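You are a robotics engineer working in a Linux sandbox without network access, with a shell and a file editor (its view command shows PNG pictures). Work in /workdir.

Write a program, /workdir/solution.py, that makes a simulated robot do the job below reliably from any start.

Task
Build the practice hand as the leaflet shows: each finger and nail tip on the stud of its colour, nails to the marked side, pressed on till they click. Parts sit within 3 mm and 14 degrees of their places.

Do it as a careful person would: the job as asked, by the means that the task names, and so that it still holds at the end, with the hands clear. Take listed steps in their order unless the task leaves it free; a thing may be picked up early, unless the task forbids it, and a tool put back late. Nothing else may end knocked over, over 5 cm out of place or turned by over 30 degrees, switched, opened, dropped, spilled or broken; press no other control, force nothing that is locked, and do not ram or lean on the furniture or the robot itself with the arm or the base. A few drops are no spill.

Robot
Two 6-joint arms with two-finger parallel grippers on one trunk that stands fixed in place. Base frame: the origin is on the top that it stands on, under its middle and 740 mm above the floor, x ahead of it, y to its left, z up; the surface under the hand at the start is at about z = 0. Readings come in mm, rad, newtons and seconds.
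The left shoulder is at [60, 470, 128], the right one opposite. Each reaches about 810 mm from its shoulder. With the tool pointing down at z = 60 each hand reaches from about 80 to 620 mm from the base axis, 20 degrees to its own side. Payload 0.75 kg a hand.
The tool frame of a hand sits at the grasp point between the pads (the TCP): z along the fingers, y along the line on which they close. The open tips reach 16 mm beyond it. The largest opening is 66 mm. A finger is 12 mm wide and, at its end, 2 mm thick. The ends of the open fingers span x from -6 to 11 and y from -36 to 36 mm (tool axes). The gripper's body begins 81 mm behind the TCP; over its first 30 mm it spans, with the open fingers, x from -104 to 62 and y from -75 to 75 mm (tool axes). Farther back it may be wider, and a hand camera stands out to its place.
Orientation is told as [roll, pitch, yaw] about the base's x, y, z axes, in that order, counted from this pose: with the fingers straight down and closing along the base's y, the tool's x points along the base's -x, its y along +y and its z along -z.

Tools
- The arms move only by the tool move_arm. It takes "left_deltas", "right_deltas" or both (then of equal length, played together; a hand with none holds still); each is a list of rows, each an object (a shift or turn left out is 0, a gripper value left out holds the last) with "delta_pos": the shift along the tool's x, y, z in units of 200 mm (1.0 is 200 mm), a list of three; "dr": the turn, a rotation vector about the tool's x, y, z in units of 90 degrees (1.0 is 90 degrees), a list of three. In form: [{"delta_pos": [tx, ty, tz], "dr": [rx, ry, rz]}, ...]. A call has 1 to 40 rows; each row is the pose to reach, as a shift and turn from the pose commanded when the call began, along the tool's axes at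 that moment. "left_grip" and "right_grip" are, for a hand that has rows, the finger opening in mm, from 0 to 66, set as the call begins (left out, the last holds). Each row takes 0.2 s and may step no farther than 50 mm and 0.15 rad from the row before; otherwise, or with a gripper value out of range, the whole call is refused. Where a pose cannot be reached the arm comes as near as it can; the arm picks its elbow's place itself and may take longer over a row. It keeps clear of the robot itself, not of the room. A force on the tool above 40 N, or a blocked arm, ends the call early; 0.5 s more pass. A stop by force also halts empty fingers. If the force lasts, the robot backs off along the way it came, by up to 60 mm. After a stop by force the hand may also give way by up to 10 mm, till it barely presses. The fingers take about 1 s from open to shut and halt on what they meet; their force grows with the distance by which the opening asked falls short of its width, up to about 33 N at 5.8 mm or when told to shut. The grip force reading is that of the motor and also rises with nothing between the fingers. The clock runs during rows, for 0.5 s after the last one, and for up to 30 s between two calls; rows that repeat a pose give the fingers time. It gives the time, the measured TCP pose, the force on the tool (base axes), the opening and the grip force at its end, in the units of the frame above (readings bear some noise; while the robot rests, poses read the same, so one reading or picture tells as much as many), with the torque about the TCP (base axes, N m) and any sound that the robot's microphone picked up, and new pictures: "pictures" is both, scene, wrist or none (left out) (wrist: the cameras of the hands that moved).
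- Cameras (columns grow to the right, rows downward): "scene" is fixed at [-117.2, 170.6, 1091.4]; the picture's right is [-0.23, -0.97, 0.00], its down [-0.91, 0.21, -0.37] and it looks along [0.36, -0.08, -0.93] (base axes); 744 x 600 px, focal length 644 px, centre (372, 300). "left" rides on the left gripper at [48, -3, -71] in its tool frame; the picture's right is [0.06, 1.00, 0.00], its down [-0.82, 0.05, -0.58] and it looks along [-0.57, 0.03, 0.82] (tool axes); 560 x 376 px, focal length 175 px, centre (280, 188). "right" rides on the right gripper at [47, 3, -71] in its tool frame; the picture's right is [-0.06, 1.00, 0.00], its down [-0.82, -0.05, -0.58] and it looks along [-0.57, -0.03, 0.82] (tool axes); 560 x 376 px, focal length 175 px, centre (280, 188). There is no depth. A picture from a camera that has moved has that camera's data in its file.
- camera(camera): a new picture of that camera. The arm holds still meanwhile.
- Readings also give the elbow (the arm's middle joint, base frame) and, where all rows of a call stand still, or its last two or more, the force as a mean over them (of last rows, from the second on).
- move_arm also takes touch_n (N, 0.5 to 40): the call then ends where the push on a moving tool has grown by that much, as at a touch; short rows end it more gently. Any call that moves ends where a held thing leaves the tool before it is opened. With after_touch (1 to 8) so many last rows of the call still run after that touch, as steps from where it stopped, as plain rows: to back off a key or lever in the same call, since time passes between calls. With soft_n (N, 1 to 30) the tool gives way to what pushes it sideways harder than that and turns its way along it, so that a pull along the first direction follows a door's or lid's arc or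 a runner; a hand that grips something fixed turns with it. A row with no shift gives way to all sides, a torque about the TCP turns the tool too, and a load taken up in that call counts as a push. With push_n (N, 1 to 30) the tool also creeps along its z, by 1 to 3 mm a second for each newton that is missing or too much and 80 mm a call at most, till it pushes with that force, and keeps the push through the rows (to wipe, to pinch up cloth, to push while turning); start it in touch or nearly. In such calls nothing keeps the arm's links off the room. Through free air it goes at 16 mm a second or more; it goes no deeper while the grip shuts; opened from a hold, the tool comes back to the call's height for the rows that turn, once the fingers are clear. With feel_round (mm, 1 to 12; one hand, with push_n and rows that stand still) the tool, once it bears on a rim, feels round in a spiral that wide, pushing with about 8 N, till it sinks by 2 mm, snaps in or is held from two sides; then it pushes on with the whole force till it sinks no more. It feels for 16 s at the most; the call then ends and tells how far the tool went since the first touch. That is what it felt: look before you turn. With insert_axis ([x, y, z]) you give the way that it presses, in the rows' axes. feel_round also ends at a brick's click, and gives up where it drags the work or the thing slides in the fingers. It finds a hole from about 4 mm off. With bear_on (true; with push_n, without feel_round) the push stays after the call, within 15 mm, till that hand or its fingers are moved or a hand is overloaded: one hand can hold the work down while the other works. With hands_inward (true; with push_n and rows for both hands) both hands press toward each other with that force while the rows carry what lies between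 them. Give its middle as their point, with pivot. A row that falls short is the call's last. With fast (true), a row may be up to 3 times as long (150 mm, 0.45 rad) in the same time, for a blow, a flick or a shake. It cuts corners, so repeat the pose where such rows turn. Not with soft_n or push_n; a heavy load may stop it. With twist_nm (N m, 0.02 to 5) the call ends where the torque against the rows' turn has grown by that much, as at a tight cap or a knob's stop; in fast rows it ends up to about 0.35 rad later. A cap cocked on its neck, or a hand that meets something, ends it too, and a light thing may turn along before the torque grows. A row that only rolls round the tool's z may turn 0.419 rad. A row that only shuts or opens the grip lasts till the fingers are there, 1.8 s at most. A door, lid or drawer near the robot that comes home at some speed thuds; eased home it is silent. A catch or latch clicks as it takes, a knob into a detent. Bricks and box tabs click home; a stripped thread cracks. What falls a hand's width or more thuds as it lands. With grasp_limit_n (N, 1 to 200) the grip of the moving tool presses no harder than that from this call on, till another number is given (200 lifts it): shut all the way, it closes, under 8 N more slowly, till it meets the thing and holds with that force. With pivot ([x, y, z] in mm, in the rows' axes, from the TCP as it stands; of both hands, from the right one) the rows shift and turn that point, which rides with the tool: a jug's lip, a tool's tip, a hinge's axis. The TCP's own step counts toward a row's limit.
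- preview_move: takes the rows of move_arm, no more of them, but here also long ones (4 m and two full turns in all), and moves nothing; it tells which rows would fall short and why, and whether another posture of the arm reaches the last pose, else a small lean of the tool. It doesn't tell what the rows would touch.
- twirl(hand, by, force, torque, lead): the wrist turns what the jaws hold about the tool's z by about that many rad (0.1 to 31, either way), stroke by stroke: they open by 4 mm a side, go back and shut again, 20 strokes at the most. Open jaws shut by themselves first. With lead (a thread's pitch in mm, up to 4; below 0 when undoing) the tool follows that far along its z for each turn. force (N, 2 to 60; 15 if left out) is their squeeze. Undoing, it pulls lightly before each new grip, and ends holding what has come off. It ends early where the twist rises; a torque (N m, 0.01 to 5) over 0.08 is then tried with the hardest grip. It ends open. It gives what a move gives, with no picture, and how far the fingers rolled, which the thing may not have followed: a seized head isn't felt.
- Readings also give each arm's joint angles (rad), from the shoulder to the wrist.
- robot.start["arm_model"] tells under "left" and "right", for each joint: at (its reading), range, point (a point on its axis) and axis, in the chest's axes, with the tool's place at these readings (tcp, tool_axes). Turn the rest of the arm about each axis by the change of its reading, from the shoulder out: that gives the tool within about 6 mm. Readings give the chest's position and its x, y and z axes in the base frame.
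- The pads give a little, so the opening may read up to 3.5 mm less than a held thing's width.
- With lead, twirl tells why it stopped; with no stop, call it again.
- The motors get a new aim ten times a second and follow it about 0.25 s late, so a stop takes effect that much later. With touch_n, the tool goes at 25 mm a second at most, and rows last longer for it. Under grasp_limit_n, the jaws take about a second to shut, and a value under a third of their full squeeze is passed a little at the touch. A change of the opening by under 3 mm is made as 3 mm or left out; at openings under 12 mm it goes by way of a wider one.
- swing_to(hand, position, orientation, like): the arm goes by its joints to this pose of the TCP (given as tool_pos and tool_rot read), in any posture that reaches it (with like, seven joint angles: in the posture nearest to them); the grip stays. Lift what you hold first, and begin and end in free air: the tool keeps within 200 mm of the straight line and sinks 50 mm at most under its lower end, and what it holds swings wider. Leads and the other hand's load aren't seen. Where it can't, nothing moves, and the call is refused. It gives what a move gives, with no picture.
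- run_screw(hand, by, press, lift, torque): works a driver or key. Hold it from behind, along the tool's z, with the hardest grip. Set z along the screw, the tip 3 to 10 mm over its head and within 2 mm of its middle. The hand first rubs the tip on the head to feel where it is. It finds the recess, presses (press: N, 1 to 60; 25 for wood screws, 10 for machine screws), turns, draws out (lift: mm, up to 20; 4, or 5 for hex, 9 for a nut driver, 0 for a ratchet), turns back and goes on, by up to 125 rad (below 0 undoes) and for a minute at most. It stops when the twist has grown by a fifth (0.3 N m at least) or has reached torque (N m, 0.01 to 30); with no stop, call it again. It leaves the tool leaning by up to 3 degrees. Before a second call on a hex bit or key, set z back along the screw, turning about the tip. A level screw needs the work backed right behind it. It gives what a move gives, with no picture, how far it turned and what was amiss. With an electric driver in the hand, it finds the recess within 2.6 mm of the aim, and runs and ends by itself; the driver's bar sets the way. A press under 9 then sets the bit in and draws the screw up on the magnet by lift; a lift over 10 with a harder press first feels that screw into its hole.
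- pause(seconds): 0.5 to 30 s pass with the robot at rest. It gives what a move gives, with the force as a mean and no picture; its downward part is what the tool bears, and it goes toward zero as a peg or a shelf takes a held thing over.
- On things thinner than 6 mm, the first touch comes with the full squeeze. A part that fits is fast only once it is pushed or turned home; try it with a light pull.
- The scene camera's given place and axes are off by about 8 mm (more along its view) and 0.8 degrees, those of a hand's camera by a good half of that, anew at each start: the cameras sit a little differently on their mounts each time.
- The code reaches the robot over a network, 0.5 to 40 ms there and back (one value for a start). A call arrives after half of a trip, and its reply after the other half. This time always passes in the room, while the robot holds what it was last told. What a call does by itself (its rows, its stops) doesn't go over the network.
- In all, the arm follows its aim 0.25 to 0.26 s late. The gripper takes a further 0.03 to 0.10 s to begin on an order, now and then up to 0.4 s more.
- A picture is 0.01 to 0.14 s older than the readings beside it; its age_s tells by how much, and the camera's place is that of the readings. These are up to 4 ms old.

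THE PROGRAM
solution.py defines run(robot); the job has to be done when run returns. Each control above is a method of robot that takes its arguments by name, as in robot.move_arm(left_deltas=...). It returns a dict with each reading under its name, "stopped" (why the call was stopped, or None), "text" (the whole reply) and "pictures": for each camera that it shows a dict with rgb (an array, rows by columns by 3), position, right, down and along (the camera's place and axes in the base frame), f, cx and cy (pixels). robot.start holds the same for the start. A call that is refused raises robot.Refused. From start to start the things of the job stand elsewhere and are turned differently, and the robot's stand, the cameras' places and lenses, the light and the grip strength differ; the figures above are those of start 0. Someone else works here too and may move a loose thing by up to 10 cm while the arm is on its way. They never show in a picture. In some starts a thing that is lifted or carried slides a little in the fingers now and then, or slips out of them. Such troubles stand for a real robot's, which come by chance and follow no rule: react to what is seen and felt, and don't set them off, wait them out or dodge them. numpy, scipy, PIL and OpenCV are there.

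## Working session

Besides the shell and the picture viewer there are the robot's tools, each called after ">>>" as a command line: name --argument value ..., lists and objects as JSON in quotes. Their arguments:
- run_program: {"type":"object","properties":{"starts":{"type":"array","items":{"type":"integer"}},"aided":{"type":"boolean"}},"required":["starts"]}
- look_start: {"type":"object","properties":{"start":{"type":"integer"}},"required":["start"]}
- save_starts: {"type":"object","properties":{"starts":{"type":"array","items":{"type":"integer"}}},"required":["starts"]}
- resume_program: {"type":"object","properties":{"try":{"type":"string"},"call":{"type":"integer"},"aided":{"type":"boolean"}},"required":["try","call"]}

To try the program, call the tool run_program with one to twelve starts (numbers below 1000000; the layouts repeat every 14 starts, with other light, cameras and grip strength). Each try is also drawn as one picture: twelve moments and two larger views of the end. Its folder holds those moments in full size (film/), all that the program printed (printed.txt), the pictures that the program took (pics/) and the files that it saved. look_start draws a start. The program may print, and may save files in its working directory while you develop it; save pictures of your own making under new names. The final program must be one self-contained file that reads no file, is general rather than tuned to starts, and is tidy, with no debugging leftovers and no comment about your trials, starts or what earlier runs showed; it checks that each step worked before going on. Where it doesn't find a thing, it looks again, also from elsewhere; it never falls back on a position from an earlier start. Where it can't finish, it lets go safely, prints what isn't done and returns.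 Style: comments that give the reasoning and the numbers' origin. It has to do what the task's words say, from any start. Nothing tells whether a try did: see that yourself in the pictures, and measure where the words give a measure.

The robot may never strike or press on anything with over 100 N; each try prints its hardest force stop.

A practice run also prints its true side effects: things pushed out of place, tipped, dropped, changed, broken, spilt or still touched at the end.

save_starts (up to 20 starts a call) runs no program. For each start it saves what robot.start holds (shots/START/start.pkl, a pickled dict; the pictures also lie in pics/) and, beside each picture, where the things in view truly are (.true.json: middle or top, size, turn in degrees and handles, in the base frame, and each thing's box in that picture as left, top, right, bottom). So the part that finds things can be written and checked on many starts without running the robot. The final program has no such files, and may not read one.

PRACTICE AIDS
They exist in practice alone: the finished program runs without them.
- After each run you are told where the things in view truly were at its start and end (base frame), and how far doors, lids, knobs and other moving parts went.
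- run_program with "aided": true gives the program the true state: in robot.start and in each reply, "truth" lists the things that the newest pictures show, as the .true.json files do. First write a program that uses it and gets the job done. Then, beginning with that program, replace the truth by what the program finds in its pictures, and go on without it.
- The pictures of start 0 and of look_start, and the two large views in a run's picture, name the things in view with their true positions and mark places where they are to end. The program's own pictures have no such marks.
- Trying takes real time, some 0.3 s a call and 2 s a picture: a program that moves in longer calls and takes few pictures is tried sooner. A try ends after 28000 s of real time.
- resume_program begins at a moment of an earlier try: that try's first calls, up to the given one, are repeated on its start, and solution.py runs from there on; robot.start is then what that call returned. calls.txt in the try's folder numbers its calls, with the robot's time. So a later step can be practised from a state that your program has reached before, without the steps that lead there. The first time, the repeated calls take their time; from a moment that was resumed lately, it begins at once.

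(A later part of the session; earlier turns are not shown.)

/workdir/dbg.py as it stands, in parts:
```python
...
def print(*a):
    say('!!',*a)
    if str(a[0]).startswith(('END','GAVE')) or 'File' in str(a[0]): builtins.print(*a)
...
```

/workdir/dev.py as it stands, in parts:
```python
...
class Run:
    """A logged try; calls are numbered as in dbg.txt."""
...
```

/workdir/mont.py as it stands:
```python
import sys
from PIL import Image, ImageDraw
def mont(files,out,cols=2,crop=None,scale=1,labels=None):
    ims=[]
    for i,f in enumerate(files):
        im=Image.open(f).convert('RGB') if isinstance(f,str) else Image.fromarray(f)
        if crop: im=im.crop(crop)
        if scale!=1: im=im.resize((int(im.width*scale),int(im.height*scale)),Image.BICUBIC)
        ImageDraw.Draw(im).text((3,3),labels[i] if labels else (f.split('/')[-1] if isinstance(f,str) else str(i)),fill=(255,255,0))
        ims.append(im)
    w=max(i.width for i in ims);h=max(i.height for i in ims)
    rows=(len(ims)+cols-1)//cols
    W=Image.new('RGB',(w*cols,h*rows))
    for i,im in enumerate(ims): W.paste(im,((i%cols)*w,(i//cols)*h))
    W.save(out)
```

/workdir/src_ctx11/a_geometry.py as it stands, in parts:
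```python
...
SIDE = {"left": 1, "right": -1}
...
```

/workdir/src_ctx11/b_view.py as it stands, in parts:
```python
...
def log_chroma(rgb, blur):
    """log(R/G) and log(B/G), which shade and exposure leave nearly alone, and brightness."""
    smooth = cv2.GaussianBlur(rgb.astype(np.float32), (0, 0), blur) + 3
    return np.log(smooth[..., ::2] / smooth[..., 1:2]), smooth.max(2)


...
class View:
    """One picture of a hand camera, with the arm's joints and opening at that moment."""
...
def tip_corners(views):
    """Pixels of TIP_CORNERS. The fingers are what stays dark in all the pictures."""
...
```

View /workdir/runs/038_start91/film.png

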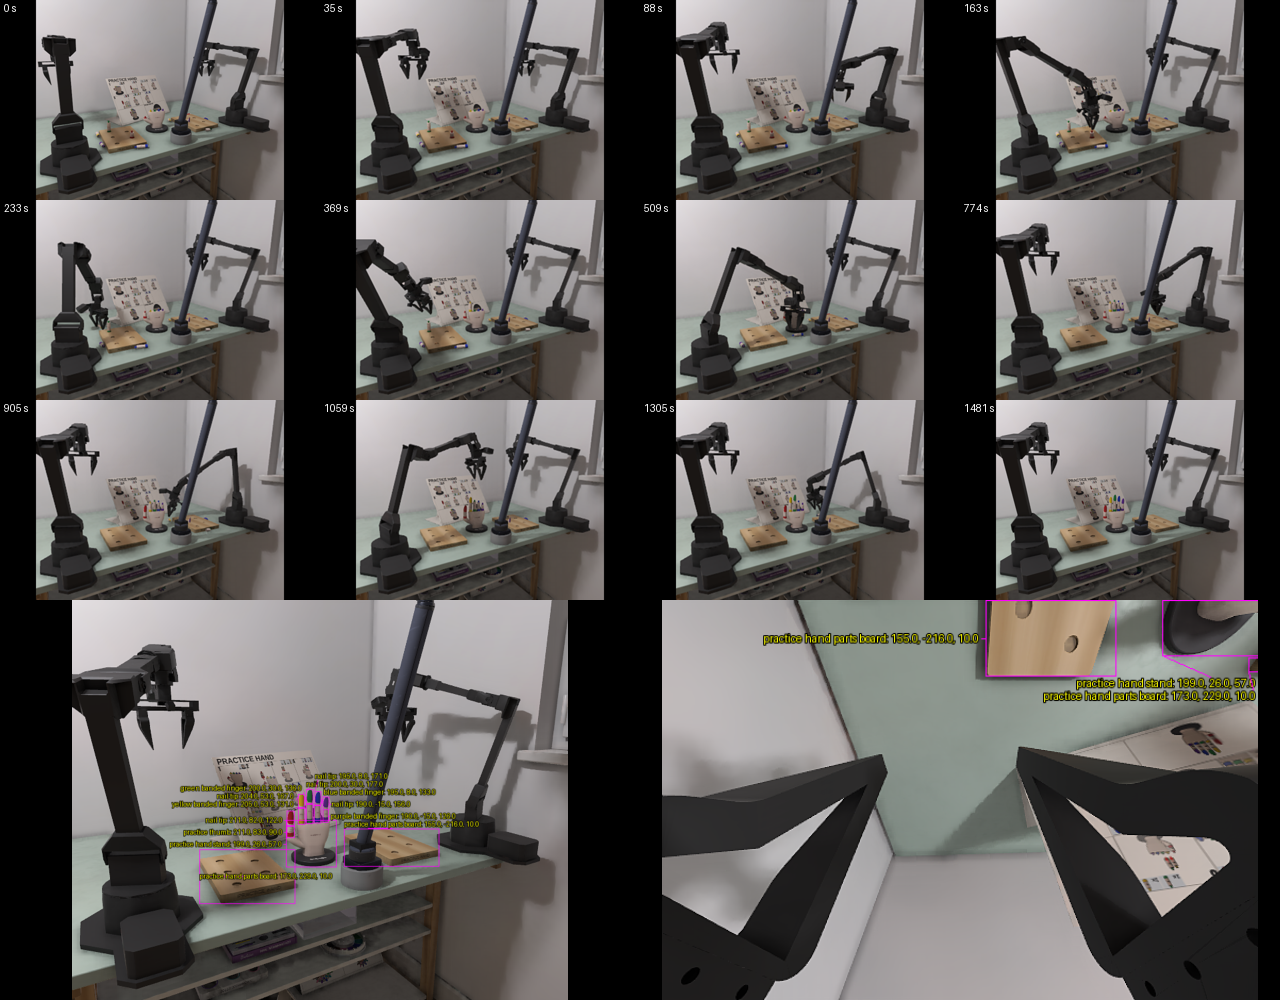

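>>> run_program --starts '[92,93,106,107,109,114]'

```text
start 92: the program ran to its end; ended at 1458 s after 778 calls; force stops 0; side effects: none; picture: runs/039_start92/film.png
truly, at the start (base frame, mm): practice hand stand middle [148.0, 6.0, 57.0], turned -100.0 degrees; practice thumb middle [20.0, 213.0, 35.0], turned -90.0 degrees; nail tip middle [105.0, -257.0, 36.0], turned -120.0 degrees; yellow banded finger middle [105.0, 213.0, 42.0], turned -55.0 degrees; nail tip middle [199.0, -183.0, 7.0], turned 12.0 degrees; green banded finger middle [126.0, 349.0, 9.0], turned -99.0 degrees; nail tip middle [111.0, -311.0, 9.0], turned 93.0 degrees; blue banded finger middle [55.0, 352.0, 8.0], turned 94.0 degrees; nail tip middle [137.0, -78.0, 7.0], turned 94.0 degrees; purple banded finger middle [210.0, 196.0, 7.0], turned -14.0 degrees; nail tip middle [118.0, -113.0, 6.0], turned 78.0 degrees; towel middle [320.0, 779.0, 20.0], its own corners [[242.0, 677.0, 22.0], [296.0, 792.0, 2.0], [240.0, 905.0, 8.0], [435.0, 748.0, 3.0]], 36% lying open; practice hand leaflet middle [381.0, 72.0, 133.0], turned -102.0 degrees
truly, at the end (base frame, mm): practice hand stand middle [147.0, 7.0, 57.0], turned -101.0 degrees; practice thumb middle [158.0, 63.0, 90.0], turned -102.0 degrees; nail tip middle [157.0, 63.0, 121.0], turned -101.0 degrees; yellow banded finger middle [152.0, 33.0, 131.0], turned -108.0 degrees; nail tip middle [152.0, 33.0, 167.0], turned -104.0 degrees; green banded finger middle [148.0, 11.0, 136.0], turned -100.0 degrees; nail tip middle [147.0, 11.0, 177.0], turned -100.0 degrees; blue banded finger middle [144.0, -12.0, 133.0], turned -101.0 degrees; nail tip middle [143.0, -12.0, 171.0], turned -101.0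 degrees; purple banded finger middle [139.0, -34.0, 126.0], turned -102.0 degrees; nail tip middle [139.0, -35.0, 156.0], turned -101.0 degrees; practice hand leaflet middle [381.0, 72.0, 133.0], turned -102.0 degrees; practice hand parts board middle [66.0, 237.0, 10.0], turned -91.0 degrees; practice hand parts board middle [57.0, -209.0, 10.0], turned -93.0 degrees
All ten parts have clicked home.

start 93: the program ran to its end; ended at 1574 s after 838 calls; force stops 0; side effects: none; picture: runs/039_start93/film.png
truly, at the start (base frame, mm): practice hand stand middle [141.0, 28.0, 57.0], turned -7.0 degrees; practice thumb middle [94.0, 205.0, 35.0], turned -80.0 degrees; nail tip middle [64.0, -118.0, 8.0], turned -116.0 degrees; yellow banded finger middle [178.0, 219.0, 42.0], turned -45.0 degrees; nail tip middle [172.0, -311.0, 7.0], turned 78.0 degrees; green banded finger middle [204.0, 305.0, 47.0], turned -100.0 degrees; nail tip middle [243.0, -112.0, 9.0], turned 72.0 degrees; blue banded finger middle [46.0, 278.0, 44.0], turned -10.0 degrees; nail tip middle [246.0, -200.0, 7.0], turned 23.0 degrees; purple banded finger middle [108.0, 342.0, 8.0], turned -82.0 degrees; nail tip middle [72.0, -330.0, 7.0], turned 57.0 degrees; practice hand parts board middle [132.0, 252.0, 10.0], turned -80.0 degrees; towel middle [370.0, 779.0, 20.0], its own corners [[292.0, 677.0, 22.0], [346.0, 792.0, 2.0], [290.0, 905.0, 8.0], [485.0, 748.0, 3.0]], 36% lying open; practice hand parts board middle [115.0, -217.0, 10.0], turned -90.0 degrees
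truly, at the end (base frame, mm): practice hand stand middle [140.0, 29.0, 57.0], turned -9.0 degrees; practice thumb middle [83.0, 37.0, 90.0], turned -8.0 degrees; nail tip middle [83.0, 37.0, 121.0], turned -9.0 degrees; yellow banded finger middle [113.0, 33.0, 131.0], turned -9.0 degrees; nail tip middle [113.0, 33.0, 167.0], turned -15.0 degrees; green banded finger middle [136.0, 29.0, 136.0], turned -11.0 degrees; nail tip middle [136.0, 29.0, 177.0], turned -9.0 degrees; blue banded finger middle [159.0, 26.0, 133.0], turned -4.0 degrees; nail tip middle [159.0, 26.0, 171.0], turned -9.0 degrees; purple banded finger middle [181.0, 22.0, 126.0], turned -9.0 degrees; nail tip middle [181.0, 22.0, 156.0], turned -10.0 degrees; practice hand parts board middle [135.0, 235.0, 10.0], turned -82.0 degrees; practice hand parts board middle [116.0, -204.0, 10.0], turned -90.0 degrees; practice hand leaflet middle [419.0, 19.0, 133.0], turned -86.0 degrees
The yellow nail tip: it is not where it was.
The yellow nail tip: it is not to be seen.
The yellow nail tip: it is not where it was.
All ten parts have clicked home.

start 106: the program ran to its end; ended at 1680 s after 911 calls; force stops 0; side effects: none; picture: runs/039_start106/film.png
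truly, at the start (base frame, mm): practice hand stand middle [148.0, 6.0, 57.0], turned -100.0 degrees; practice thumb middle [20.0, 213.0, 35.0], turned -90.0 degrees; nail tip middle [105.0, -257.0, 36.0], turned -120.0 degrees; yellow banded finger middle [105.0, 213.0, 42.0], turned -55.0 degrees; nail tip middle [199.0, -183.0, 7.0], turned 12.0 degrees; green banded finger middle [126.0, 349.0, 9.0], turned -99.0 degrees; nail tip middle [111.0, -311.0, 9.0], turned 93.0 degrees; blue banded finger middle [55.0, 352.0, 8.0], turned 94.0 degrees; nail tip middle [137.0, -78.0, 7.0], turned 94.0 degrees; purple banded finger middle [210.0, 196.0, 7.0], turned -14.0 degrees; nail tip middle [118.0, -113.0, 6.0], turned 78.0 degrees; towel middle [320.0, 779.0, 20.0], its own corners [[243.0, 677.0, 22.0], [297.0, 792.0, 2.0], [240.0, 905.0, 8.0], [435.0, 748.0, 3.0]], 36% lying open; practice hand leaflet middle [381.0, 72.0, 133.0], turned -102.0 degrees; practice hand parts board middle [65.0, -217.0, 10.0], turned -90.0 degrees
truly, at the end (base frame, mm): practice hand stand middle [148.0, 6.0, 57.0], turned -100.0 degrees; practice thumb middle [158.0, 63.0, 90.0], turned -101.0 degrees; nail tip middle [157.0, 63.0, 121.0], turned -100.0 degrees; yellow banded finger middle [153.0, 33.0, 131.0], turned -102.0 degrees; nail tip middle [152.0, 33.0, 167.0], turned -105.0 degrees; green banded finger middle [149.0, 11.0, 136.0], turned -100.0 degrees; nail tip middle [148.0, 11.0, 177.0], turned -98.0 degrees; blue banded finger middle [145.0, -12.0, 133.0], turned -100.0 degrees; nail tip middle [144.0, -12.0, 171.0], turned -100.0 degrees; purple banded finger middle [141.0, -35.0, 126.0], turned -105.0 degrees; nail tip middle [141.0, -35.0, 156.0], turned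 -102.0 degrees; practice hand leaflet middle [381.0, 72.0, 133.0], turned -102.0 degrees; practice hand parts board middle [65.0, 235.0, 10.0], turned -90.0 degrees; practice hand parts board middle [59.0, -233.0, 10.0], turned -93.0 degrees
The red finger: OpenCV(4.12.0) /io/opencv/modules/imgproc/src/linefit.cpp:50: error: (-215:Assertion failed) count > 0 in function 'fitLine2D_wods'
.
All ten parts have clicked home.

start 107: the program ran to its end; ended at 1364 s after 787 calls; force stops 0; side effects: none; picture: runs/039_start107/film.png
truly, at the start (base frame, mm): practice hand stand middle [141.0, 28.0, 57.0], turned -7.0 degrees; practice thumb middle [94.0, 205.0, 35.0], turned -80.0 degrees; nail tip middle [64.0, -118.0, 8.0], turned -116.0 degrees; yellow banded finger middle [178.0, 219.0, 42.0], turned -45.0 degrees; nail tip middle [172.0, -311.0, 7.0], turned 78.0 degrees; green banded finger middle [204.0, 305.0, 47.0], turned -100.0 degrees; nail tip middle [243.0, -112.0, 9.0], turned 72.0 degrees; blue banded finger middle [46.0, 278.0, 44.0], turned -10.0 degrees; nail tip middle [246.0, -200.0, 7.0], turned 23.0 degrees; purple banded finger middle [108.0, 342.0, 8.0], turned -82.0 degrees; nail tip middle [72.0, -330.0, 7.0], turned 57.0 degrees; practice hand parts board middle [132.0, 252.0, 10.0], turned -80.0 degrees; practice hand parts board middle [115.0, -217.0, 10.0], turned -90.0 degrees; towel middle [370.0, 779.0, 20.0], its own corners [[292.0, 677.0, 22.0], [346.0, 792.0, 2.0], [290.0, 905.0, 8.0], [485.0, 748.0, 3.0]], 36% lying open
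truly, at the end (base frame, mm): practice hand stand middle [141.0, 29.0, 57.0], turned -6.0 degrees; practice thumb middle [84.0, 35.0, 90.0], turned -6.0 degrees; nail tip middle [84.0, 35.0, 121.0], turned -7.0 degrees; yellow banded finger middle [114.0, 32.0, 131.0], turned -6.0 degrees; nail tip middle [114.0, 31.0, 167.0], turned -2.0 degrees; green banded finger middle [137.0, 29.0, 136.0], turned -3.0 degrees; nail tip middle [137.0, 29.0, 177.0], turned -7.0 degrees; blue banded finger middle [160.0, 27.0, 133.0], turned -6.0 degrees; nail tip middle [160.0, 27.0, 171.0], turned -6.0 degrees; purple banded finger middle [183.0, 24.0, 126.0], turned -10.0 degrees; nail tip middle [183.0, 24.0, 156.0], turned -8.0 degrees; practice hand parts board middle [136.0, 236.0, 10.0], turned -81.0 degrees; practice hand parts board middle [104.0, -209.0, 10.0], turned -90.0 degrees; practice hand leaflet middle [419.0, 19.0, 133.0], turned -86.0 degrees
All ten parts have clicked home.

start 109: the program ran to its end; ended at 2018 s after 1054 calls; force stops 0; side effects: none; picture: runs/039_start109/film.png
truly, at the start (base frame, mm): practice hand stand middle [164.0, 28.0, 57.0], turned 75.0 degrees; practice thumb middle [169.0, 365.0, 10.0], turned 92.0 degrees; nail tip middle [205.0, -257.0, 36.0], turned -120.0 degrees; yellow banded finger middle [246.0, 156.0, 8.0], turned 96.0 degrees; nail tip middle [235.0, -337.0, 7.0], turned 59.0 degrees; green banded finger middle [317.0, 222.0, 9.0], turned 22.0 degrees; nail tip middle [165.0, -177.0, 35.0], turned -30.0 degrees; blue banded finger middle [301.0, 179.0, 8.0], turned 8.0 degrees; nail tip middle [208.0, -115.0, 7.0], turned 89.0 degrees; purple banded finger middle [125.0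, 353.0, 16.0], turned -161.0 degrees; nail tip middle [23.0, -262.0, 6.0], turned 159.0 degrees; practice hand parts board middle [165.0, -217.0, 10.0], turned -90.0 degrees; towel middle [420.0, 779.0, 20.0], its own corners [[343.0, 677.0, 22.0], [397.0, 792.0, 2.0], [340.0, 905.0, 8.0], [535.0, 748.0, 3.0]], 36% lying open; practice hand parts board middle [165.0, 253.0, 10.0], turned -90.0 degrees
truly, at the end (base frame, mm): practice hand stand middle [164.0, 28.0, 57.0], turned 74.0 degrees; practice thumb middle [148.0, -27.0, 90.0], turned 76.0 degrees; nail tip middle [149.0, -27.0, 121.0], turned 73.0 degrees; yellow banded finger middle [156.0, 2.0, 131.0], turned 71.0 degrees; nail tip middle [157.0, 2.0, 167.0], turned 73.0 degrees; green banded finger middle [163.0, 24.0, 136.0], turned 75.0 degrees; nail tip middle [163.0, 24.0, 177.0], turned 76.0 degrees; blue banded finger middle [169.0, 46.0, 133.0], turned 77.0 degrees; nail tip middle [169.0, 46.0, 171.0], turned 75.0 degrees; purple banded finger middle [175.0, 69.0, 126.0], turned 75.0 degrees; nail tip middle [175.0, 68.0, 156.0], turned 72.0 degrees; practice hand parts board middle [166.0, -233.0, 10.0], turned -90.0 degrees; practice hand parts board middle [164.0, 225.0, 10.0], turned -89.0 degrees; practice hand leaflet middle [454.0, 24.0, 133.0], turned -84.0 degrees
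The red finger: it is not where it was.
The red finger: it is not to be seen.
The green finger: it is not where it was.
The green finger: it is not to be seen.
The yellow nail tip: the jaws did not get down round it.
The blue nail tip: it is not where it was.
All ten parts have clicked home.

start 114: the program ran to its end; ended at 1832 s after 1035 calls; force stops 0; side effects: none; picture: runs/039_start114/film.png
truly, at the start (base frame, mm): practice hand stand middle [147.0, -27.0, 57.0], turned -82.0 degrees; practice thumb middle [63.0, 184.0, 35.0], turned -96.0 degrees; nail tip middle [5.0, -204.0, 8.0], turned 11.0 degrees; yellow banded finger middle [51.0, 112.0, 8.0], turned -87.0 degrees; nail tip middle [54.0, -220.0, 34.0], turned -93.0 degrees; green banded finger middle [195.0, 251.0, 47.0], turned -116.0 degrees; nail tip middle [119.0, -170.0, 8.0], turned 101.0 degrees; blue banded finger middle [-14.0, 283.0, 8.0], turned -18.0 degrees; nail tip middle [227.0, -170.0, 7.0], turned 95.0 degrees; purple banded finger middle [262.0, 301.0, 7.0], turned 33.0 degrees; nail tip middle [-20.0, -296.0, 6.0], turned 157.0 degrees; practice hand parts board middle [132.0, -264.0, 10.0], turned -93.0 degrees; towel middle [370.0, 729.0, 20.0], its own corners [[292.0, 627.0, 22.0], [346.0, 742.0, 2.0], [290.0, 855.0, 8.0], [485.0, 698.0, 3.0]], 36% lying open; practice hand leaflet middle [419.0, -72.0, 133.0], turned -93.0 degrees; practice hand parts board middle [112.0, 219.0, 10.0], turned -96.0 degrees; tray middle [120.0, 717.0, 11.0], turned -90.0 degrees
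truly, at the end (base frame, mm): practice hand stand middle [147.0, -25.0, 57.0], turned -82.0 degrees; practice thumb middle [139.0, 32.0, 90.0], turned -83.0 degrees; nail tip middle [139.0, 32.0, 121.0], turned -82.0 degrees; yellow banded finger middle [143.0, 2.0, 131.0], turned -83.0 degrees; nail tip middle [143.0, 2.0, 167.0], turned -84.0 degrees; green banded finger middle [147.0, -21.0, 136.0], turned -81.0 degrees; nail tip middle [146.0, -21.0, 177.0], turned -85.0 degrees; blue banded finger middle [150.0, -44.0, 133.0], turned -78.0 degrees; nail tip middle [150.0, -44.0, 171.0], turned -84.0 degrees; purple banded finger middle [153.0, -67.0, 126.0], turned -84.0 degrees; nail tip middle [153.0, -67.0, 156.0], turned -81.0 degrees; practice hand parts board middle [144.0, -272.0, 10.0], turned -96.0 degrees; practice hand parts board middle [125.0, 214.0, 10.0], turned -97.0 degrees; practice hand leaflet middle [419.0, -72.0, 133.0], turned -93.0 degrees
The red finger: the left arm stopped in row 7 (left hand): the held thing left the tool; the commanded pose is now the measured one.
The purple finger: it is not where it was.
The purple finger: it is not where it was.
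The green nail tip: there is no way to take hold of it.
The green nail tip: there is no way to take hold of it.
All ten parts have clicked home.
```

```bash
cd /workdir && sed -n 1,150p solution.py; grep -n -i "trial\b\|run [0-9]\|start [0-9]\|earlier\|practice\b" solution.py | grep "#\|\"\"\"" | head
```

```text
"""Builds the practice hand: five fingers onto the stand, then a nail tip onto each finger.

Units are mm, rad and N; a pose is a 4x4 matrix in the base frame.
"""
import collections
import copy
import itertools

import cv2
import numpy as np
from scipy.optimize import least_squares
from scipy.spatial.transform import Rotation

# --------------------------------------------------------------------------------------
# Poses and the arm's kinematics
# --------------------------------------------------------------------------------------

X, Y, UP = np.eye(3)
DEG = np.pi / 180
SIDE = {"left": 1, "right": -1}
POINTING_DOWN = np.diag([-1.0, 1.0, -1.0])  # the tool's axes at orientation [0, 0, 0]

# Link lengths as robot.start["arm_model"] gives them. Here the joints
# of both arms are counted the same way round, and the elbow from its right angle.
SHOULDER = {hand: np.array([60.0, 470.0 * side, 128.0]) for hand, side in SIDE.items()}
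UPPER_ARM, FOREARM, HAND_LENGTH = np.array([60.0, 0.0, 300.0]), 300.0, 200.0


def unit(v):
    return v / max(np.linalg.norm(v), 1e-9)


def wrap(angle):
    return (angle + np.pi) % (2 * np.pi) - np.pi


def heading(angle):
    return np.array([np.cos(angle), np.sin(angle), 0.0])


def bearing(v):
    return np.arctan2(v[1], v[0])


def turn(vector):
    """Rotation matrix of a rotation vector."""
    return cv2.Rodrigues(np.asarray(vector, float))[0]


def turn_vector(matrix):
    return Rotation.from_matrix(matrix[:3, :3]).as_rotvec()


def pose(position=(0, 0, 0), rotation=np.eye(3)):
    matrix = np.eye(4)
    matrix[:3, :3], matrix[:3, 3] = rotation, position
    return matrix


def inverse(matrix):
    return pose(-matrix[:3, :3].T @ matrix[:3, 3], matrix[:3, :3].T)


def place(matrix, points):
    """Points given in the frame of a pose (or of a stack of poses), in the outer frame."""
    points = np.asarray(points, float)
    origin = matrix[..., :3, 3]
    return points @ np.swapaxes(matrix[..., :3, :3], -1, -2) + (
        origin[..., None, :] if points.ndim > 1 else origin)


def shifted(matrix, shift):
    moved = np.array(matrix)
    moved[..., :3, 3] += shift
    return moved


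def flat_pose(x, y, yaw, z=0.0):
    return pose((x, y, z), turn(yaw * UP))


def blend(start, end, share):
    """The pose that lies a share of the way along the straight line between two poses."""
    spin = turn_vector(end[:3, :3] @ start[:3, :3].T)
    return pose(start[:3, 3] + share * (end - start)[:3, 3], turn(share * spin) @ start[:3, :3])


def about_axis(axis, angles, offset):
    i, j = (axis + 1) % 3, (axis + 2) % 3
    frames = np.zeros(np.shape(angles) + (4, 4))
    frames[..., axis, axis] = frames[..., 3, 3] = 1
    frames[..., i, i] = frames[..., j, j] = np.cos(angles)
    frames[..., j, i], frames[..., i, j] = np.sin(angles), -np.sin(angles)
    frames[..., :3, 3] = offset
    return frames


FLANGE_TO_TOOL = pose((HAND_LENGTH, 0, 0), [[0, 0, 1], [0, 1, 0], [-1, 0, 0]])


def link_frames(hand, joints):
    """Frames of the upper arm, the forearm, the wrist and the tool, for (..., 6) joints."""
    q = np.moveaxis(np.asarray(joints, float), -1, 0)
    upper = about_axis(2, q[0], SHOULDER[hand]) @ about_axis(1, q[1], 0)
    fore = upper @ about_axis(1, q[2], UPPER_ARM) @ about_axis(0, q[3], 0)
    wrist = fore @ about_axis(1, q[4], FOREARM * X)
    return upper, fore, wrist, wrist @ about_axis(0, q[5], 0) @ FLANGE_TO_TOOL


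def solve_joints(hand, tool):
    """Joints (elbow up, wrist bent down) for (..., 4, 4) tool poses; NaN out of reach."""
    wrist = tool[..., :3, 3] - HAND_LENGTH * tool[..., :3, 2] - SHOULDER[hand]
    swing = np.arctan2(wrist[..., 1], wrist[..., 0])
    out, high = np.hypot(wrist[..., 0], wrist[..., 1]), wrist[..., 2]
    span, upper = np.hypot(out, high), np.linalg.norm(UPPER_ARM)
    cosine = (upper ** 2 + span ** 2 - FOREARM ** 2) / (2 * upper * span)
    rise = np.arctan2(high, out) + np.arccos(np.where(abs(cosine) <= 1, cosine, np.nan))
    shoulder = np.arctan2(UPPER_ARM[2], UPPER_ARM[0]) - rise
    pitch = -np.arctan2(high - upper * np.sin(rise), out - upper * np.cos(rise))
    fore = about_axis(2, swing, 0) @ about_axis(1, pitch, 0)
    rest = np.swapaxes(fore, -1, -2) @ tool @ inverse(FLANGE_TO_TOOL)
    return np.stack([swing, shoulder, pitch - shoulder,
                     np.arctan2(rest[..., 1, 0], -rest[..., 2, 0]),
                     np.arccos(np.clip(rest[..., 0, 0], -1, 1)),
                     np.arctan2(rest[..., 0, 1], rest[..., 0, 2])], -1)


def read_tool(reply, hand):
    """The tool's pose as the motors tell it."""
    spin = Rotation.from_euler("xyz", reply[hand + "_tool_rot"]).as_matrix()
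    return pose(reply[hand + "_tool_pos"], spin @ POINTING_DOWN)


def read_camera(picture):
    """A hand camera's pose (x right, y down, z along the view) as the motors tell it."""
    axes = np.stack([picture["right"], picture["down"], picture["along"]], 1)
    return pose(picture["position"], Rotation.from_matrix(axes).as_matrix())


# --------------------------------------------------------------------------------------
# Pictures, and the calibration of the arms from them
# --------------------------------------------------------------------------------------

class Calibration:
    """How one arm truly stands when its motors read given angles.

    The error is described by 17 numbers: a zero offset for each joint, a shift and a tilt
    of the arm's base, and a shift and a turn of the camera on its mount.
    """

1:"""Builds the practice hand: five fingers onto the stand, then a nail tip onto each finger.
```

```bash
cd /workdir; sed -n 20,275p src/b_view.py
```

```text
        self.set(np.zeros(17))

    def set(self, scaled):
        self.scaled = np.array(scaled)
        numbers = self.scaled * self.SPREAD
        foot = SHOULDER[self.hand] * [1, 1, 0]
        self.offsets = numbers[:6]
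        self.base = pose(foot + numbers[6:9], turn([*numbers[9:11], 0])) @ pose(-foot)
        self.mount = shifted(self.given_mount @ pose(rotation=turn(numbers[14:])), numbers[11:14])

    def frames(self, joints):
        return [self.base @ frame for frame in link_frames(self.hand, joints + self.offsets)]

    def tool(self, joints):
        return self.base @ link_frames(self.hand, joints + self.offsets)[3]

    def joints(self, tool):
        return wrap(solve_joints(self.hand, inverse(self.base) @ tool) - self.offsets)


def log_chroma(rgb, blur):
    """log(R/G) and log(B/G), which shade and exposure leave nearly alone, and brightness."""
    smooth = cv2.GaussianBlur(rgb.astype(np.float32), (0, 0), blur) + 3
    return np.log(smooth[..., ::2] / smooth[..., 1:2]), smooth.max(2)


def sample(image, pixels):
    """An image's values at (n, 2) or (n, m, 2) pixel positions; (0, 0) is its corner.
    Masks are kept as bytes to save memory, and come out from 0 to 1."""
    grid = np.asarray(pixels, np.float32).reshape(len(pixels), -1, 2) - 0.5
    values = cv2.remap(image, grid[..., 0], grid[..., 1], cv2.INTER_LINEAR,
                       borderMode=cv2.BORDER_REPLICATE)
    values = values / np.float32(255) if image.dtype == np.uint8 else values
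    return values.reshape(np.shape(pixels)[:-1] + image.shape[2:])


class View:
    """One picture of a hand camera, with the arm's joints and opening at that moment."""

    def __init__(self, calibration, reply):
        picture = reply["pictures"][calibration.hand]
        self.calibration, self.rgb = calibration, picture["rgb"]
        self.focal, self.centre = picture["f"], np.array([picture["cx"], picture["cy"]])
        self.size = np.array(self.rgb.shape[1::-1])
        self.opening = reply[calibration.hand + "_grip_width"]
        self.joints = solve_joints(calibration.hand,
                                   read_camera(picture) @ inverse(calibration.given_mount))
        self.raw_chroma, self.brightness = log_chroma(self.rgb, 0.6)
        self.update()

    @property
    def chroma(self):
        """Counted from the table's colour, which takes out the camera's colour cast."""
        return self.raw_chroma - self.calibration.table_chroma.astype(np.float32)

    def update(self):
        """Takes over the calibration as it now stands."""
        self.tool = self.calibration.tool(self.joints)
        self.camera = self.tool @ self.calibration.mount
        self.eye = self.camera[:3, 3]
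        self.masks = {}
        return self

    def project(self, points, camera=None):
        camera = self.camera if camera is None else camera
        local = (points - camera[:3, 3]) @ camera[:3, :3]
        return self.centre + self.focal * local[..., :2] / np.maximum(local[..., 2:], 3.0)

    def local_rays(self, pixels):
        flat = (np.asarray(pixels, float) - self.centre) / self.focal
        rays = np.concatenate([flat, np.ones_like(flat[..., :1])], -1)
        return rays / np.linalg.norm(rays, axis=-1, keepdims=True)

    def rays(self, pixels):
        return self.local_rays(pixels) @ self.camera[:3, :3].T

    def on_plane(self, pixels, height):
        """Where the rays through these pixels meet the level plane at that height."""
        rays = self.rays(pixels)
        return self.eye + rays * (height - self.eye[2]) / np.minimum(rays[..., 2:], -0.02)


# The boards, measured in the hand cameras' pictures; their frame is on the table.
BOARD_HALF, BOARD_TOP = np.array([120.0, 85.0]), 20.0
BOARD_HOLES = np.array([[-45, -40], [40, -40], [0, 40], [80, 40], [-80, 40]], float)
WOOD = np.array([0.26, -0.19], np.float32)  # chroma, counted from the table's
# The corners of the wide open fingers' ends in the tool's frame, as the cameras see them.
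TIP_CORNERS = np.array([[x, y, 16.2] for y in (-33, 33) for x in (8.6, -1.6)])


def table_chroma(views):
    """The table's colour: of the two commonest ones below the hand, the less red one."""
    grid = np.mgrid[2:150:3, 2:558:3][::-1].reshape(2, -1).T
    values = []
    for view in views:
        x, y, _ = view.on_plane(grid, 0.0).T
        inside = grid[(x > -40) & (x < 330) & (abs(y) < 380)]
        values.append(view.raw_chroma[inside[:, 1], inside[:, 0]][
            view.brightness[inside[:, 1], inside[:, 0]] > 70])
    values = np.concatenate(values)
    # Table and wood are told apart as the pair of colours that lies WOOD apart.
    counts, edges, _ = np.histogram2d(*values.T, bins=120, range=[[-0.6, 0.6]] * 2)
    counts = cv2.GaussianBlur(counts, (0, 0), 2.5)
    paired = counts * np.roll(counts, -np.round(WOOD * 100).astype(int), (0, 1))
    peak = edges[list(np.unravel_index(paired.argmax(), paired.shape))]
    return np.median(values[np.linalg.norm(values - peak, axis=1) < 0.07], 0)


def tip_corners(views):
    """Pixels of TIP_CORNERS. The fingers are what stays dark in all the pictures."""
    bright = np.percentile([view.brightness for view in views], 85, axis=0).astype(np.float32)
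    box = np.ones((9, 9), np.uint8)
    low, high = cv2.erode(bright, box), cv2.dilate(bright, box)
    dark = np.where(high - low > 45, (high + low) / 2, 100) - bright
    dark = (cv2.resize(dark, None, fx=4, fy=4, interpolation=cv2.INTER_CUBIC) > 0)
    dark = cv2.morphologyEx(dark.astype(np.uint8), cv2.MORPH_OPEN, box)
    outlines = cv2.findContours(dark, cv2.RETR_EXTERNAL, cv2.CHAIN_APPROX_NONE)[0]
    points = (np.concatenate([o[:, 0] for o in outlines if len(o) > 1000]) + 0.5) / 4
    expected = views[0].project(TIP_CORNERS, views[0].calibration.given_mount)
    corners = []
    for upper, inward in zip(expected[::2], (1, -1)):
        near = points[np.linalg.norm(points - upper, axis=1) < 28]
        offsets = points - near[np.argmax(near @ [0.4 * inward, -1])]
        across, down = -inward * offsets[:, 0], offsets[:, 1]
        # From the upper corner, one long edge runs outward; the finger's end runs some
        # 15 px down to the lower corner, where the other long edge begins.
        lines = []
        for edge in ((across > 5) & (across < 50) & (abs(down - 0.37 * across) < 9),
                     (down > 2.5) & (down < 11) & (across < 1.5) & (across > -8),
                     (down > 22) & (down < 75) & (abs(across + 9 - 0.38 * down) < 9)):
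            fit = cv2.fitLine(points[edge].astype(np.float32), cv2.DIST_HUBER, 0.3, 0.01, 0.01)
            dx, dy, x, y = fit.ravel()
            lines.append([dy, -dx, dy * x - dx * y])
        corners += [np.linalg.solve(pair[:, :2], pair[:, 2])
                    for pair in (np.array(lines[:2]), np.array(lines[1:]))]
    return np.array(corners)


def board_edges(view):
    """Pixels where a board borders on the table, as {hand: pixels} by the board's side."""
    chroma = view.chroma
    woodiness = cv2.GaussianBlur(chroma @ (WOOD / (WOOD @ WOOD)), (0, 0), 0.5)
    wood = (woodiness > 0.5) & (chroma[..., 1] < -0.08) & (view.brightness > 35)
    wood = cv2.morphologyEx(wood.astype(np.uint8), cv2.MORPH_OPEN, np.ones((3, 3), np.uint8))
    green, found = view.rgb[..., 1].astype(np.float32), {}
    for outline in cv2.findContours(wood, cv2.RETR_EXTERNAL, cv2.CHAIN_APPROX_NONE)[0]:
        points = outline[:, 0] + 0.5
        if cv2.contourArea(outline) < 600:
            continue
        # The floor and the furniture are wooden too, but lie farther off and spread wider.
        flat = view.on_plane(points, BOARD_TOP)
        x, y, _ = middle = np.median(flat, 0)
        if not (-60 < x < 400 and 60 < abs(y) < 450
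                and np.percentile(np.linalg.norm(flat - middle, axis=1), 85) < 240):
            continue
        along = np.roll(points, -4, 0) - np.roll(points, 4, 0)
        outward = along[:, ::-1] * [-1, 1] / (np.linalg.norm(along, axis=1)[:, None] + 1e-6)
        steps = np.arange(-3, 4.1, 0.5)
        lines = points[:, None] + steps[:, None] * outward[:, None]
        profile = sample(woodiness, lines)
        inner, outer = profile[:, :2].mean(1), profile[:, -2:].mean(1)
        share = (profile - outer[:, None]) / np.maximum(inner - outer, 0.1)[:, None]
        edge = points + (steps[0] + 0.5 * (share.clip(0, 1).sum(1) - 0.5))[:, None] * outward
        good = ((np.linalg.norm(sample(chroma, lines[:, 0]) - WOOD, axis=1) < 0.16)
                & (np.linalg.norm(sample(chroma, lines[:, -1]), axis=1) < 0.09)
                & (sample(green, lines[:, -1]) > 0.75 * sample(green, lines[:, 0]))
                & (abs(edge - view.size / 2) < view.size / 2 - 6).all(1))
        hand = "left" if y > 0 else "right"
        if good.sum() > max(40, 3 * len(found.get(hand, ()))):
            found[hand] = edge[good][::3]
    return found


def outline_distance(rays, camera, board):
    """Angle by which rays (in the camera's frame) pass outside a board's outline."""
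    local = inverse(board) @ camera
    eye, rays = local[:3, 3], rays @ local[:3, :3].T
    normals = []
    for axis, sign in itertools.product((0, 1), (1, -1)):
        beyond = sign * eye[axis] - BOARD_HALF[axis]
        # A side that faces the camera shows its lower edge, one that faces away its upper.
        normal = np.array([0.0, 0.0, -beyond])
        normal[axis] = sign * (eye[2] - (0.0 if beyond > 0 else BOARD_TOP))
        normals.append(unit(normal))
    return (rays @ np.array(normals).T).max(1)


def outlines_in(views):
    """(view, the board's side, pixels) for each board that shows in each view."""
    return [(view, side, pixels) for view in views for side, pixels in board_edges(view).items()]


def fit_outlines(outlines, boards, tolerance, tips=None, firmness=0.3):
    """One robust fit of the boards' poses; tolerance is in pixels. The calibrations in
    tips, {calibration: tip_corners}, are fitted too. Firmness holds the boards to their
    given poses in what the pictures leave open. Returns the boards and the cost."""
    tips = tips or {}
    outlines = [(view, side, view.local_rays(pixels)) for view, side, pixels in outlines if side in boards]
    if not outlines:
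        return boards, np.inf
    joints, lens, split = np.array([view.joints for view, _, _ in outlines]), outlines[0][0], 17 * len(tips)

    def moved(numbers):
        shifts = numbers[split:].reshape(-1, 3) * [10, 10, 0.1]
        return {side: board @ flat_pose(*shift) for (side, board), shift in zip(boards.items(), shifts)}

    def residuals(numbers):
        rest, cameras, frames = [numbers[:split], firmness * numbers[split:]], {}, moved(numbers)
        for i, (calibration, corners) in enumerate(tips.items()):
            calibration.set(numbers[17 * i:17 * i + 17])
            cameras[calibration] = calibration.tool(joints) @ calibration.mount
            rest.append(2 * (lens.project(TIP_CORNERS, calibration.mount) - corners).ravel())
        miss = lens.focal / tolerance * np.concatenate([
            outline_distance(rays, cameras[view.calibration][i] if tips else view.camera, frames[side])
            for i, (view, side, rays) in enumerate(outlines)])
        # Cauchy's loss; neighbouring pixels err together, hence the low weight.
        return np.concatenate([0.7 * np.sign(miss) * np.sqrt(np.log1p(miss ** 2))] + rest)

    start = np.concatenate([calibration.scaled for calibration in tips] + [np.zeros(3 * len(boards))])
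    result = least_squares(residuals, start, max_nfev=25, ftol=1e-4)
    residuals(result.x)
    return moved(result.x), result.cost


def calibrate(calibrations, views):
    """Fits the arms' errors and the boards' places to the boards' outlines in all views.

    Returns {hand: the board's pose}, or nothing if a board was not found.
    """
    tips, boards = {}, {}
    for hand, calibration in calibrations.items():
        own = [view for view in views if view.calibration is calibration]
        calibration.table_chroma, tip = table_chroma(own), {calibration: tip_corners(own)}
        outlines = [outline for outline in outlines_in(view.update() for view in own) if outline[1] == hand]
        if len(outlines) < 3:
            return {}
        x, y, _ = np.concatenate([view.on_plane(pixels, BOARD_TOP) for view, _, pixels in outlines]).mean(0)
        trials = []
        for yaw in (0.0, np.pi / 3, -np.pi / 3):
            calibration.set(np.zeros(17))
            board = {hand: flat_pose(x, y, yaw)}
            for tolerance in (15, 4):
                board, cost = fit_outlines(outlines, board, tolerance, tip)
            trials.append((cost, board, calibration.scaled))
        _, board, scaled = min(trials, key=lambda trial: trial[0])
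        calibration.set(scaled)
        boards.update(fit_outlines(outlines, board, 1.0, tip)[0])
        tips.update(tip)
    outlines = outlines_in(view.update() for view in views)
    for tolerance in (3.0, 0.6):
        boards, _ = fit_outlines(outlines, boards, tolerance, tips)
    for view in views:
        view.update()
    return boards
```

```bash
cd /workdir && export OMP_NUM_THREADS=1 OPENBLAS_NUM_THREADS=1 && ls runs/039_start106/pics/*.png | sort -t/ -k4 -n | head -75 | xargs -n1 basename | tr '\n' ' '; cat > t_tmp.py <<'EOF'
from dev import *
import types
def files(run): return sorted((f for f in glob.glob(f'runs/{run}/pics/*.png') if not f.split('/')[-1].startswith('000')),key=lambda f:int(f.split('/')[-1].split('_')[0]))
def fake(f,mount):
    j=json.load(open(f[:-3]+'json')); v=View.__new__(View); v.rgb=cv2.imread(f)[...,::-1].copy(); v.raw_chroma,v.brightness=log_chroma(v.rgb,.6)
    v.focal=j['f']; v.centre=np.array([j['cx'],j['cy']]); v.calibration=types.SimpleNamespace(given_mount=mount); return v
R=Run('035_start73'); M={h:R.cal[h].given_mount for h in SIDE}
if __name__=='__main__':
  fs=files('039_start106'); ims=[]
  for h in SIDE:
    own=[fake(f,M[h]) for f in fs[:24] if h in f]
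    for vs in (own[:8],own):
        try: print(h,len(vs),tip_corners(vs).ravel())
        except Exception as e: print(h,len(vs),'ERR')
        b=np.percentile([v.brightness for v in vs],85,axis=0); ims.append(np.clip(b*1.3,0,255).astype(np.uint8))
  cv2.imwrite('/tmp/a.png',np.vstack([np.hstack(ims[:2]),np.hstack(ims[2:])]))
EOF
python3 t_tmp.py
```

```text
000_left.png 000_right.png 000_scene.png 003_left.png 006_left.png 009_left.png 011_left.png 014_left.png 016_left.png 019_left.png 022_left.png 029_right.png 031_right.png 034_right.png 036_right.png 039_right.png 041_right.png 044_right.png 047_right.png 054_left.png 057_left.png 059_left.png 062_left.png 064_left.png 067_left.png 069_left.png 072_left.png 077_right.png 080_right.png 082_right.png 085_right.png 087_right.png 089_right.png 092_right.png 094_right.png 097_right.png 099_right.png 101_right.png 104_right.png 109_left.png 111_left.png 113_left.png 116_left.png 119_left.png 121_left.png 124_left.png 131_left.png 133_left.png 151_left.png 153_left.png 156_left.png 159_left.png 164_left.png 174_left.png 177_left.png 192_left.png 194_left.png 198_left.png 208_left.png 210_left.png 212_left.png 216_left.png 219_left.png 222_left.png 226_left.png 234_left.png 242_left.png 245_left.png 248_left.png 253_left.png 264_left.png 266_left.png 285_left.png 289_left.png 291_left.png left 8 [215.31 142.44 218.03 159.26 335.14 148.71 331.21 164.75]
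left 16 [215.09 142.43 218.15 158.91 334.93 148.72 331.29 164.8 ]
right 8 ERR
right 8 ERR
```

View /tmp/a.png

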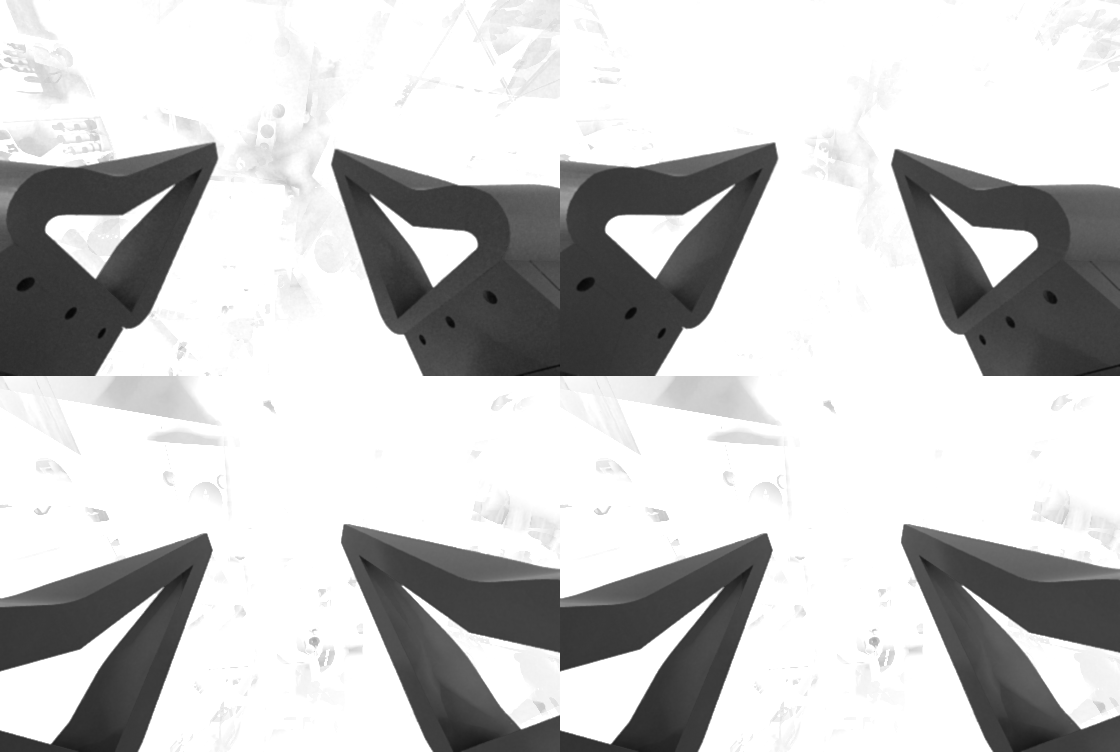

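```bash
cd /workdir && export OMP_NUM_THREADS=1 OPENBLAS_NUM_THREADS=1 && cat runs/039_start106/pics/000_right.json | head -c 600; echo; python3 - <<'EOF'
import glob,json
rows=[]
for d in sorted(glob.glob('/workdir/runs/03[5-9]_*')+glob.glob('/workdir/runs/02[89]_*')):
    try: print(d.split('/')[-1],[round(json.load(open(d+f'/pics/000_{h}.json'))['f']) for h in ('left','right')],end='; ')
    except Exception as e: pass
print()
fs=[]
for d in sorted(glob.glob('/workdir/shots/*')):
    fs.append((d.split('/')[-1],[round(json.load(open(f))['f']) for f in sorted(glob.glob(d+'/pics/*_left.json')+glob.glob(d+'/pics/*_right.json'))]))
print(fs)
EOF
python3 -c "
import cv2,numpy as np
r='runs/039_start106/pics/'
cv2.imwrite('/tmp/a.png',np.vstack([np.hstack([cv2.imread(r+f) for f in p]) for p in (('000_left.png','000_right.png'),('029_right.png','077_right.png'))]))"
```

```text
{"position": [316.1, -425.6, 340.0], "right": [0.059, 0.9982, -0.0062], "down": [0.8269, -0.0454, 0.5605], "along": [0.5593, -0.0382, -0.828], "f": 175.4, "cx": 280.0, "cy": 188.0, "age_s": 0.031}
028_start56 [175, 175]; 028_start57 [175, 175]; 028_start58 [175, 175]; 028_start59 [175, 175]; 028_start60 [175, 175]; 028_start61 [175, 175]; 029_start62 [175, 175]; 029_start63 [175, 175]; 029_start64 [175, 175]; 029_start65 [175, 175]; 029_start66 [175, 175]; 029_start67 [175, 175]; 035_start71 [175, 175]; 035_start72 [175, 175]; 035_start73 [175, 175]; 035_start74 [175, 175]; 035_start77 [175, 175]; 035_start78 [175, 175]; 037_start80 [175, 175]; 037_start81 [175, 175]; 037_start82 [175, 175]; 037_start83 [175, 175]; 037_start84 [175, 175]; 037_start85 [175, 175]; 038_start86 [175, 175]; 038_start87 [175, 175]; 038_start88 [175, 175]; 038_start89 [175, 175]; 038_start90 [175, 175]; 038_start91 [175, 175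]; 039_start106 [175, 175]; 039_start107 [175, 175]; 039_start109 [175, 175]; 039_start114 [175, 175]; 039_start92 [175, 175]; 039_start93 [175, 175]; 
[('0', [175, 175]), ('1', [175, 175]), ('10', [175, 175]), ('11', [175, 175]), ('12', [175, 175]), ('13', [175, 175]), ('2', [175, 175]), ('3', [175, 175]), ('4', [175, 175]), ('5', [175, 175]), ('6', [175, 175]), ('7', [175, 175]), ('8', [175, 175]), ('9', [175, 175])]
```

View /tmp/a.png

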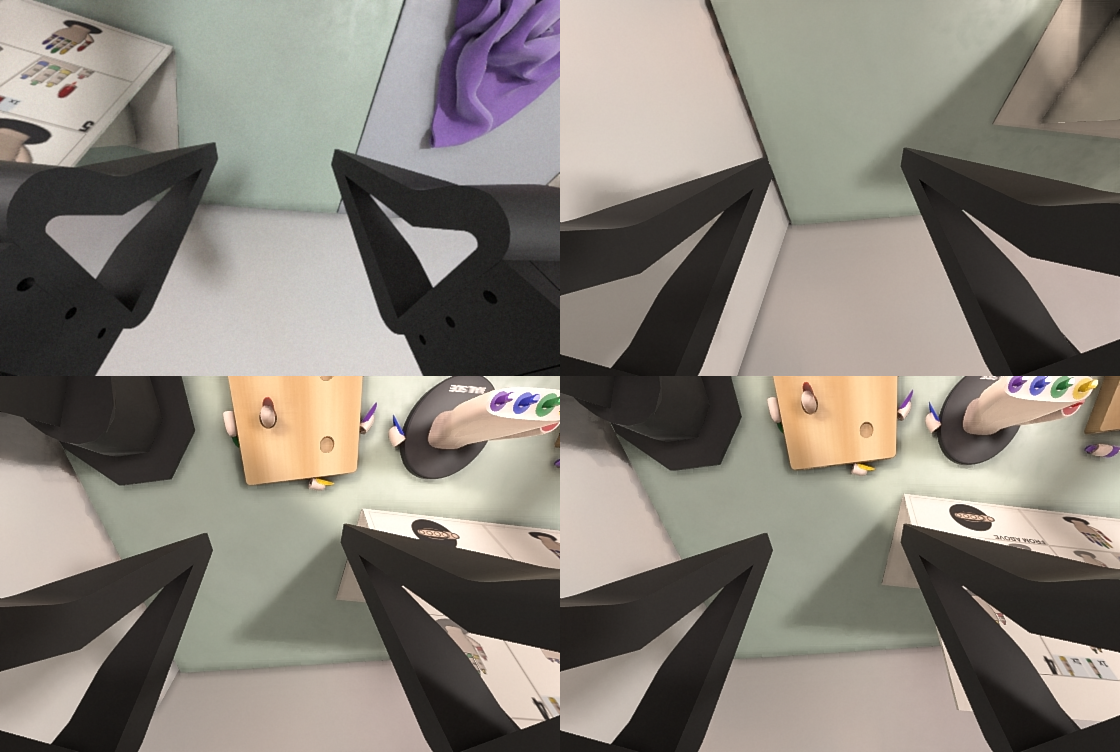

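>>> save_starts --starts '[106,109,114,93,300,301,302,303,304,305,306,307,308,309,310,311,312,313,314,315]'

```text
shots/106: start.pkl, pics/000_scene.true.json, pics/000_right.true.json, pics/000_left.true.json
shots/109: start.pkl, pics/000_scene.true.json, pics/000_right.true.json, pics/000_left.true.json
shots/114: start.pkl, pics/000_scene.true.json, pics/000_right.true.json, pics/000_left.true.json
shots/93: start.pkl, pics/000_scene.true.json, pics/000_right.true.json, pics/000_left.true.json
shots/300: start.pkl, pics/000_scene.true.json, pics/000_right.true.json, pics/000_left.true.json
shots/301: start.pkl, pics/000_scene.true.json, pics/000_right.true.json, pics/000_left.true.json
shots/302: start.pkl, pics/000_scene.true.json, pics/000_right.true.json, pics/000_left.true.json
shots/303: start.pkl, pics/000_scene.true.json, pics/000_right.true.json, pics/000_left.true.json
shots/304: start.pkl, pics/000_scene.true.json, pics/000_right.true.json, pics/000_left.true.json
shots/305: start.pkl, pics/000_scene.true.json, pics/000_right.true.json, pics/000_left.true.json
shots/306: start.pkl, pics/000_scene.true.json, pics/000_right.true.json, pics/000_left.true.json
shots/307: start.pkl, pics/000_scene.true.json, pics/000_right.true.json, pics/000_left.true.json
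shots/308: start.pkl, pics/000_scene.true.json, pics/000_right.true.json, pics/000_left.true.json
shots/309: start.pkl, pics/000_scene.true.json, pics/000_right.true.json, pics/000_left.true.json
shots/310: start.pkl, pics/000_scene.true.json, pics/000_right.true.json, pics/000_left.true.json
shots/311: start.pkl, pics/000_scene.true.json, pics/000_right.true.json, pics/000_left.true.json
shots/312: start.pkl, pics/000_scene.true.json, pics/000_right.true.json, pics/000_left.true.json
shots/313: start.pkl, pics/000_scene.true.json, pics/000_right.true.json, pics/000_left.true.json
shots/314: start.pkl, pics/000_scene.true.json, pics/000_right.true.json, pics/000_left.true.json
shots/315: start.pkl, pics/000_scene.true.json, pics/000_right.true.json, pics/000_left.true.json
```

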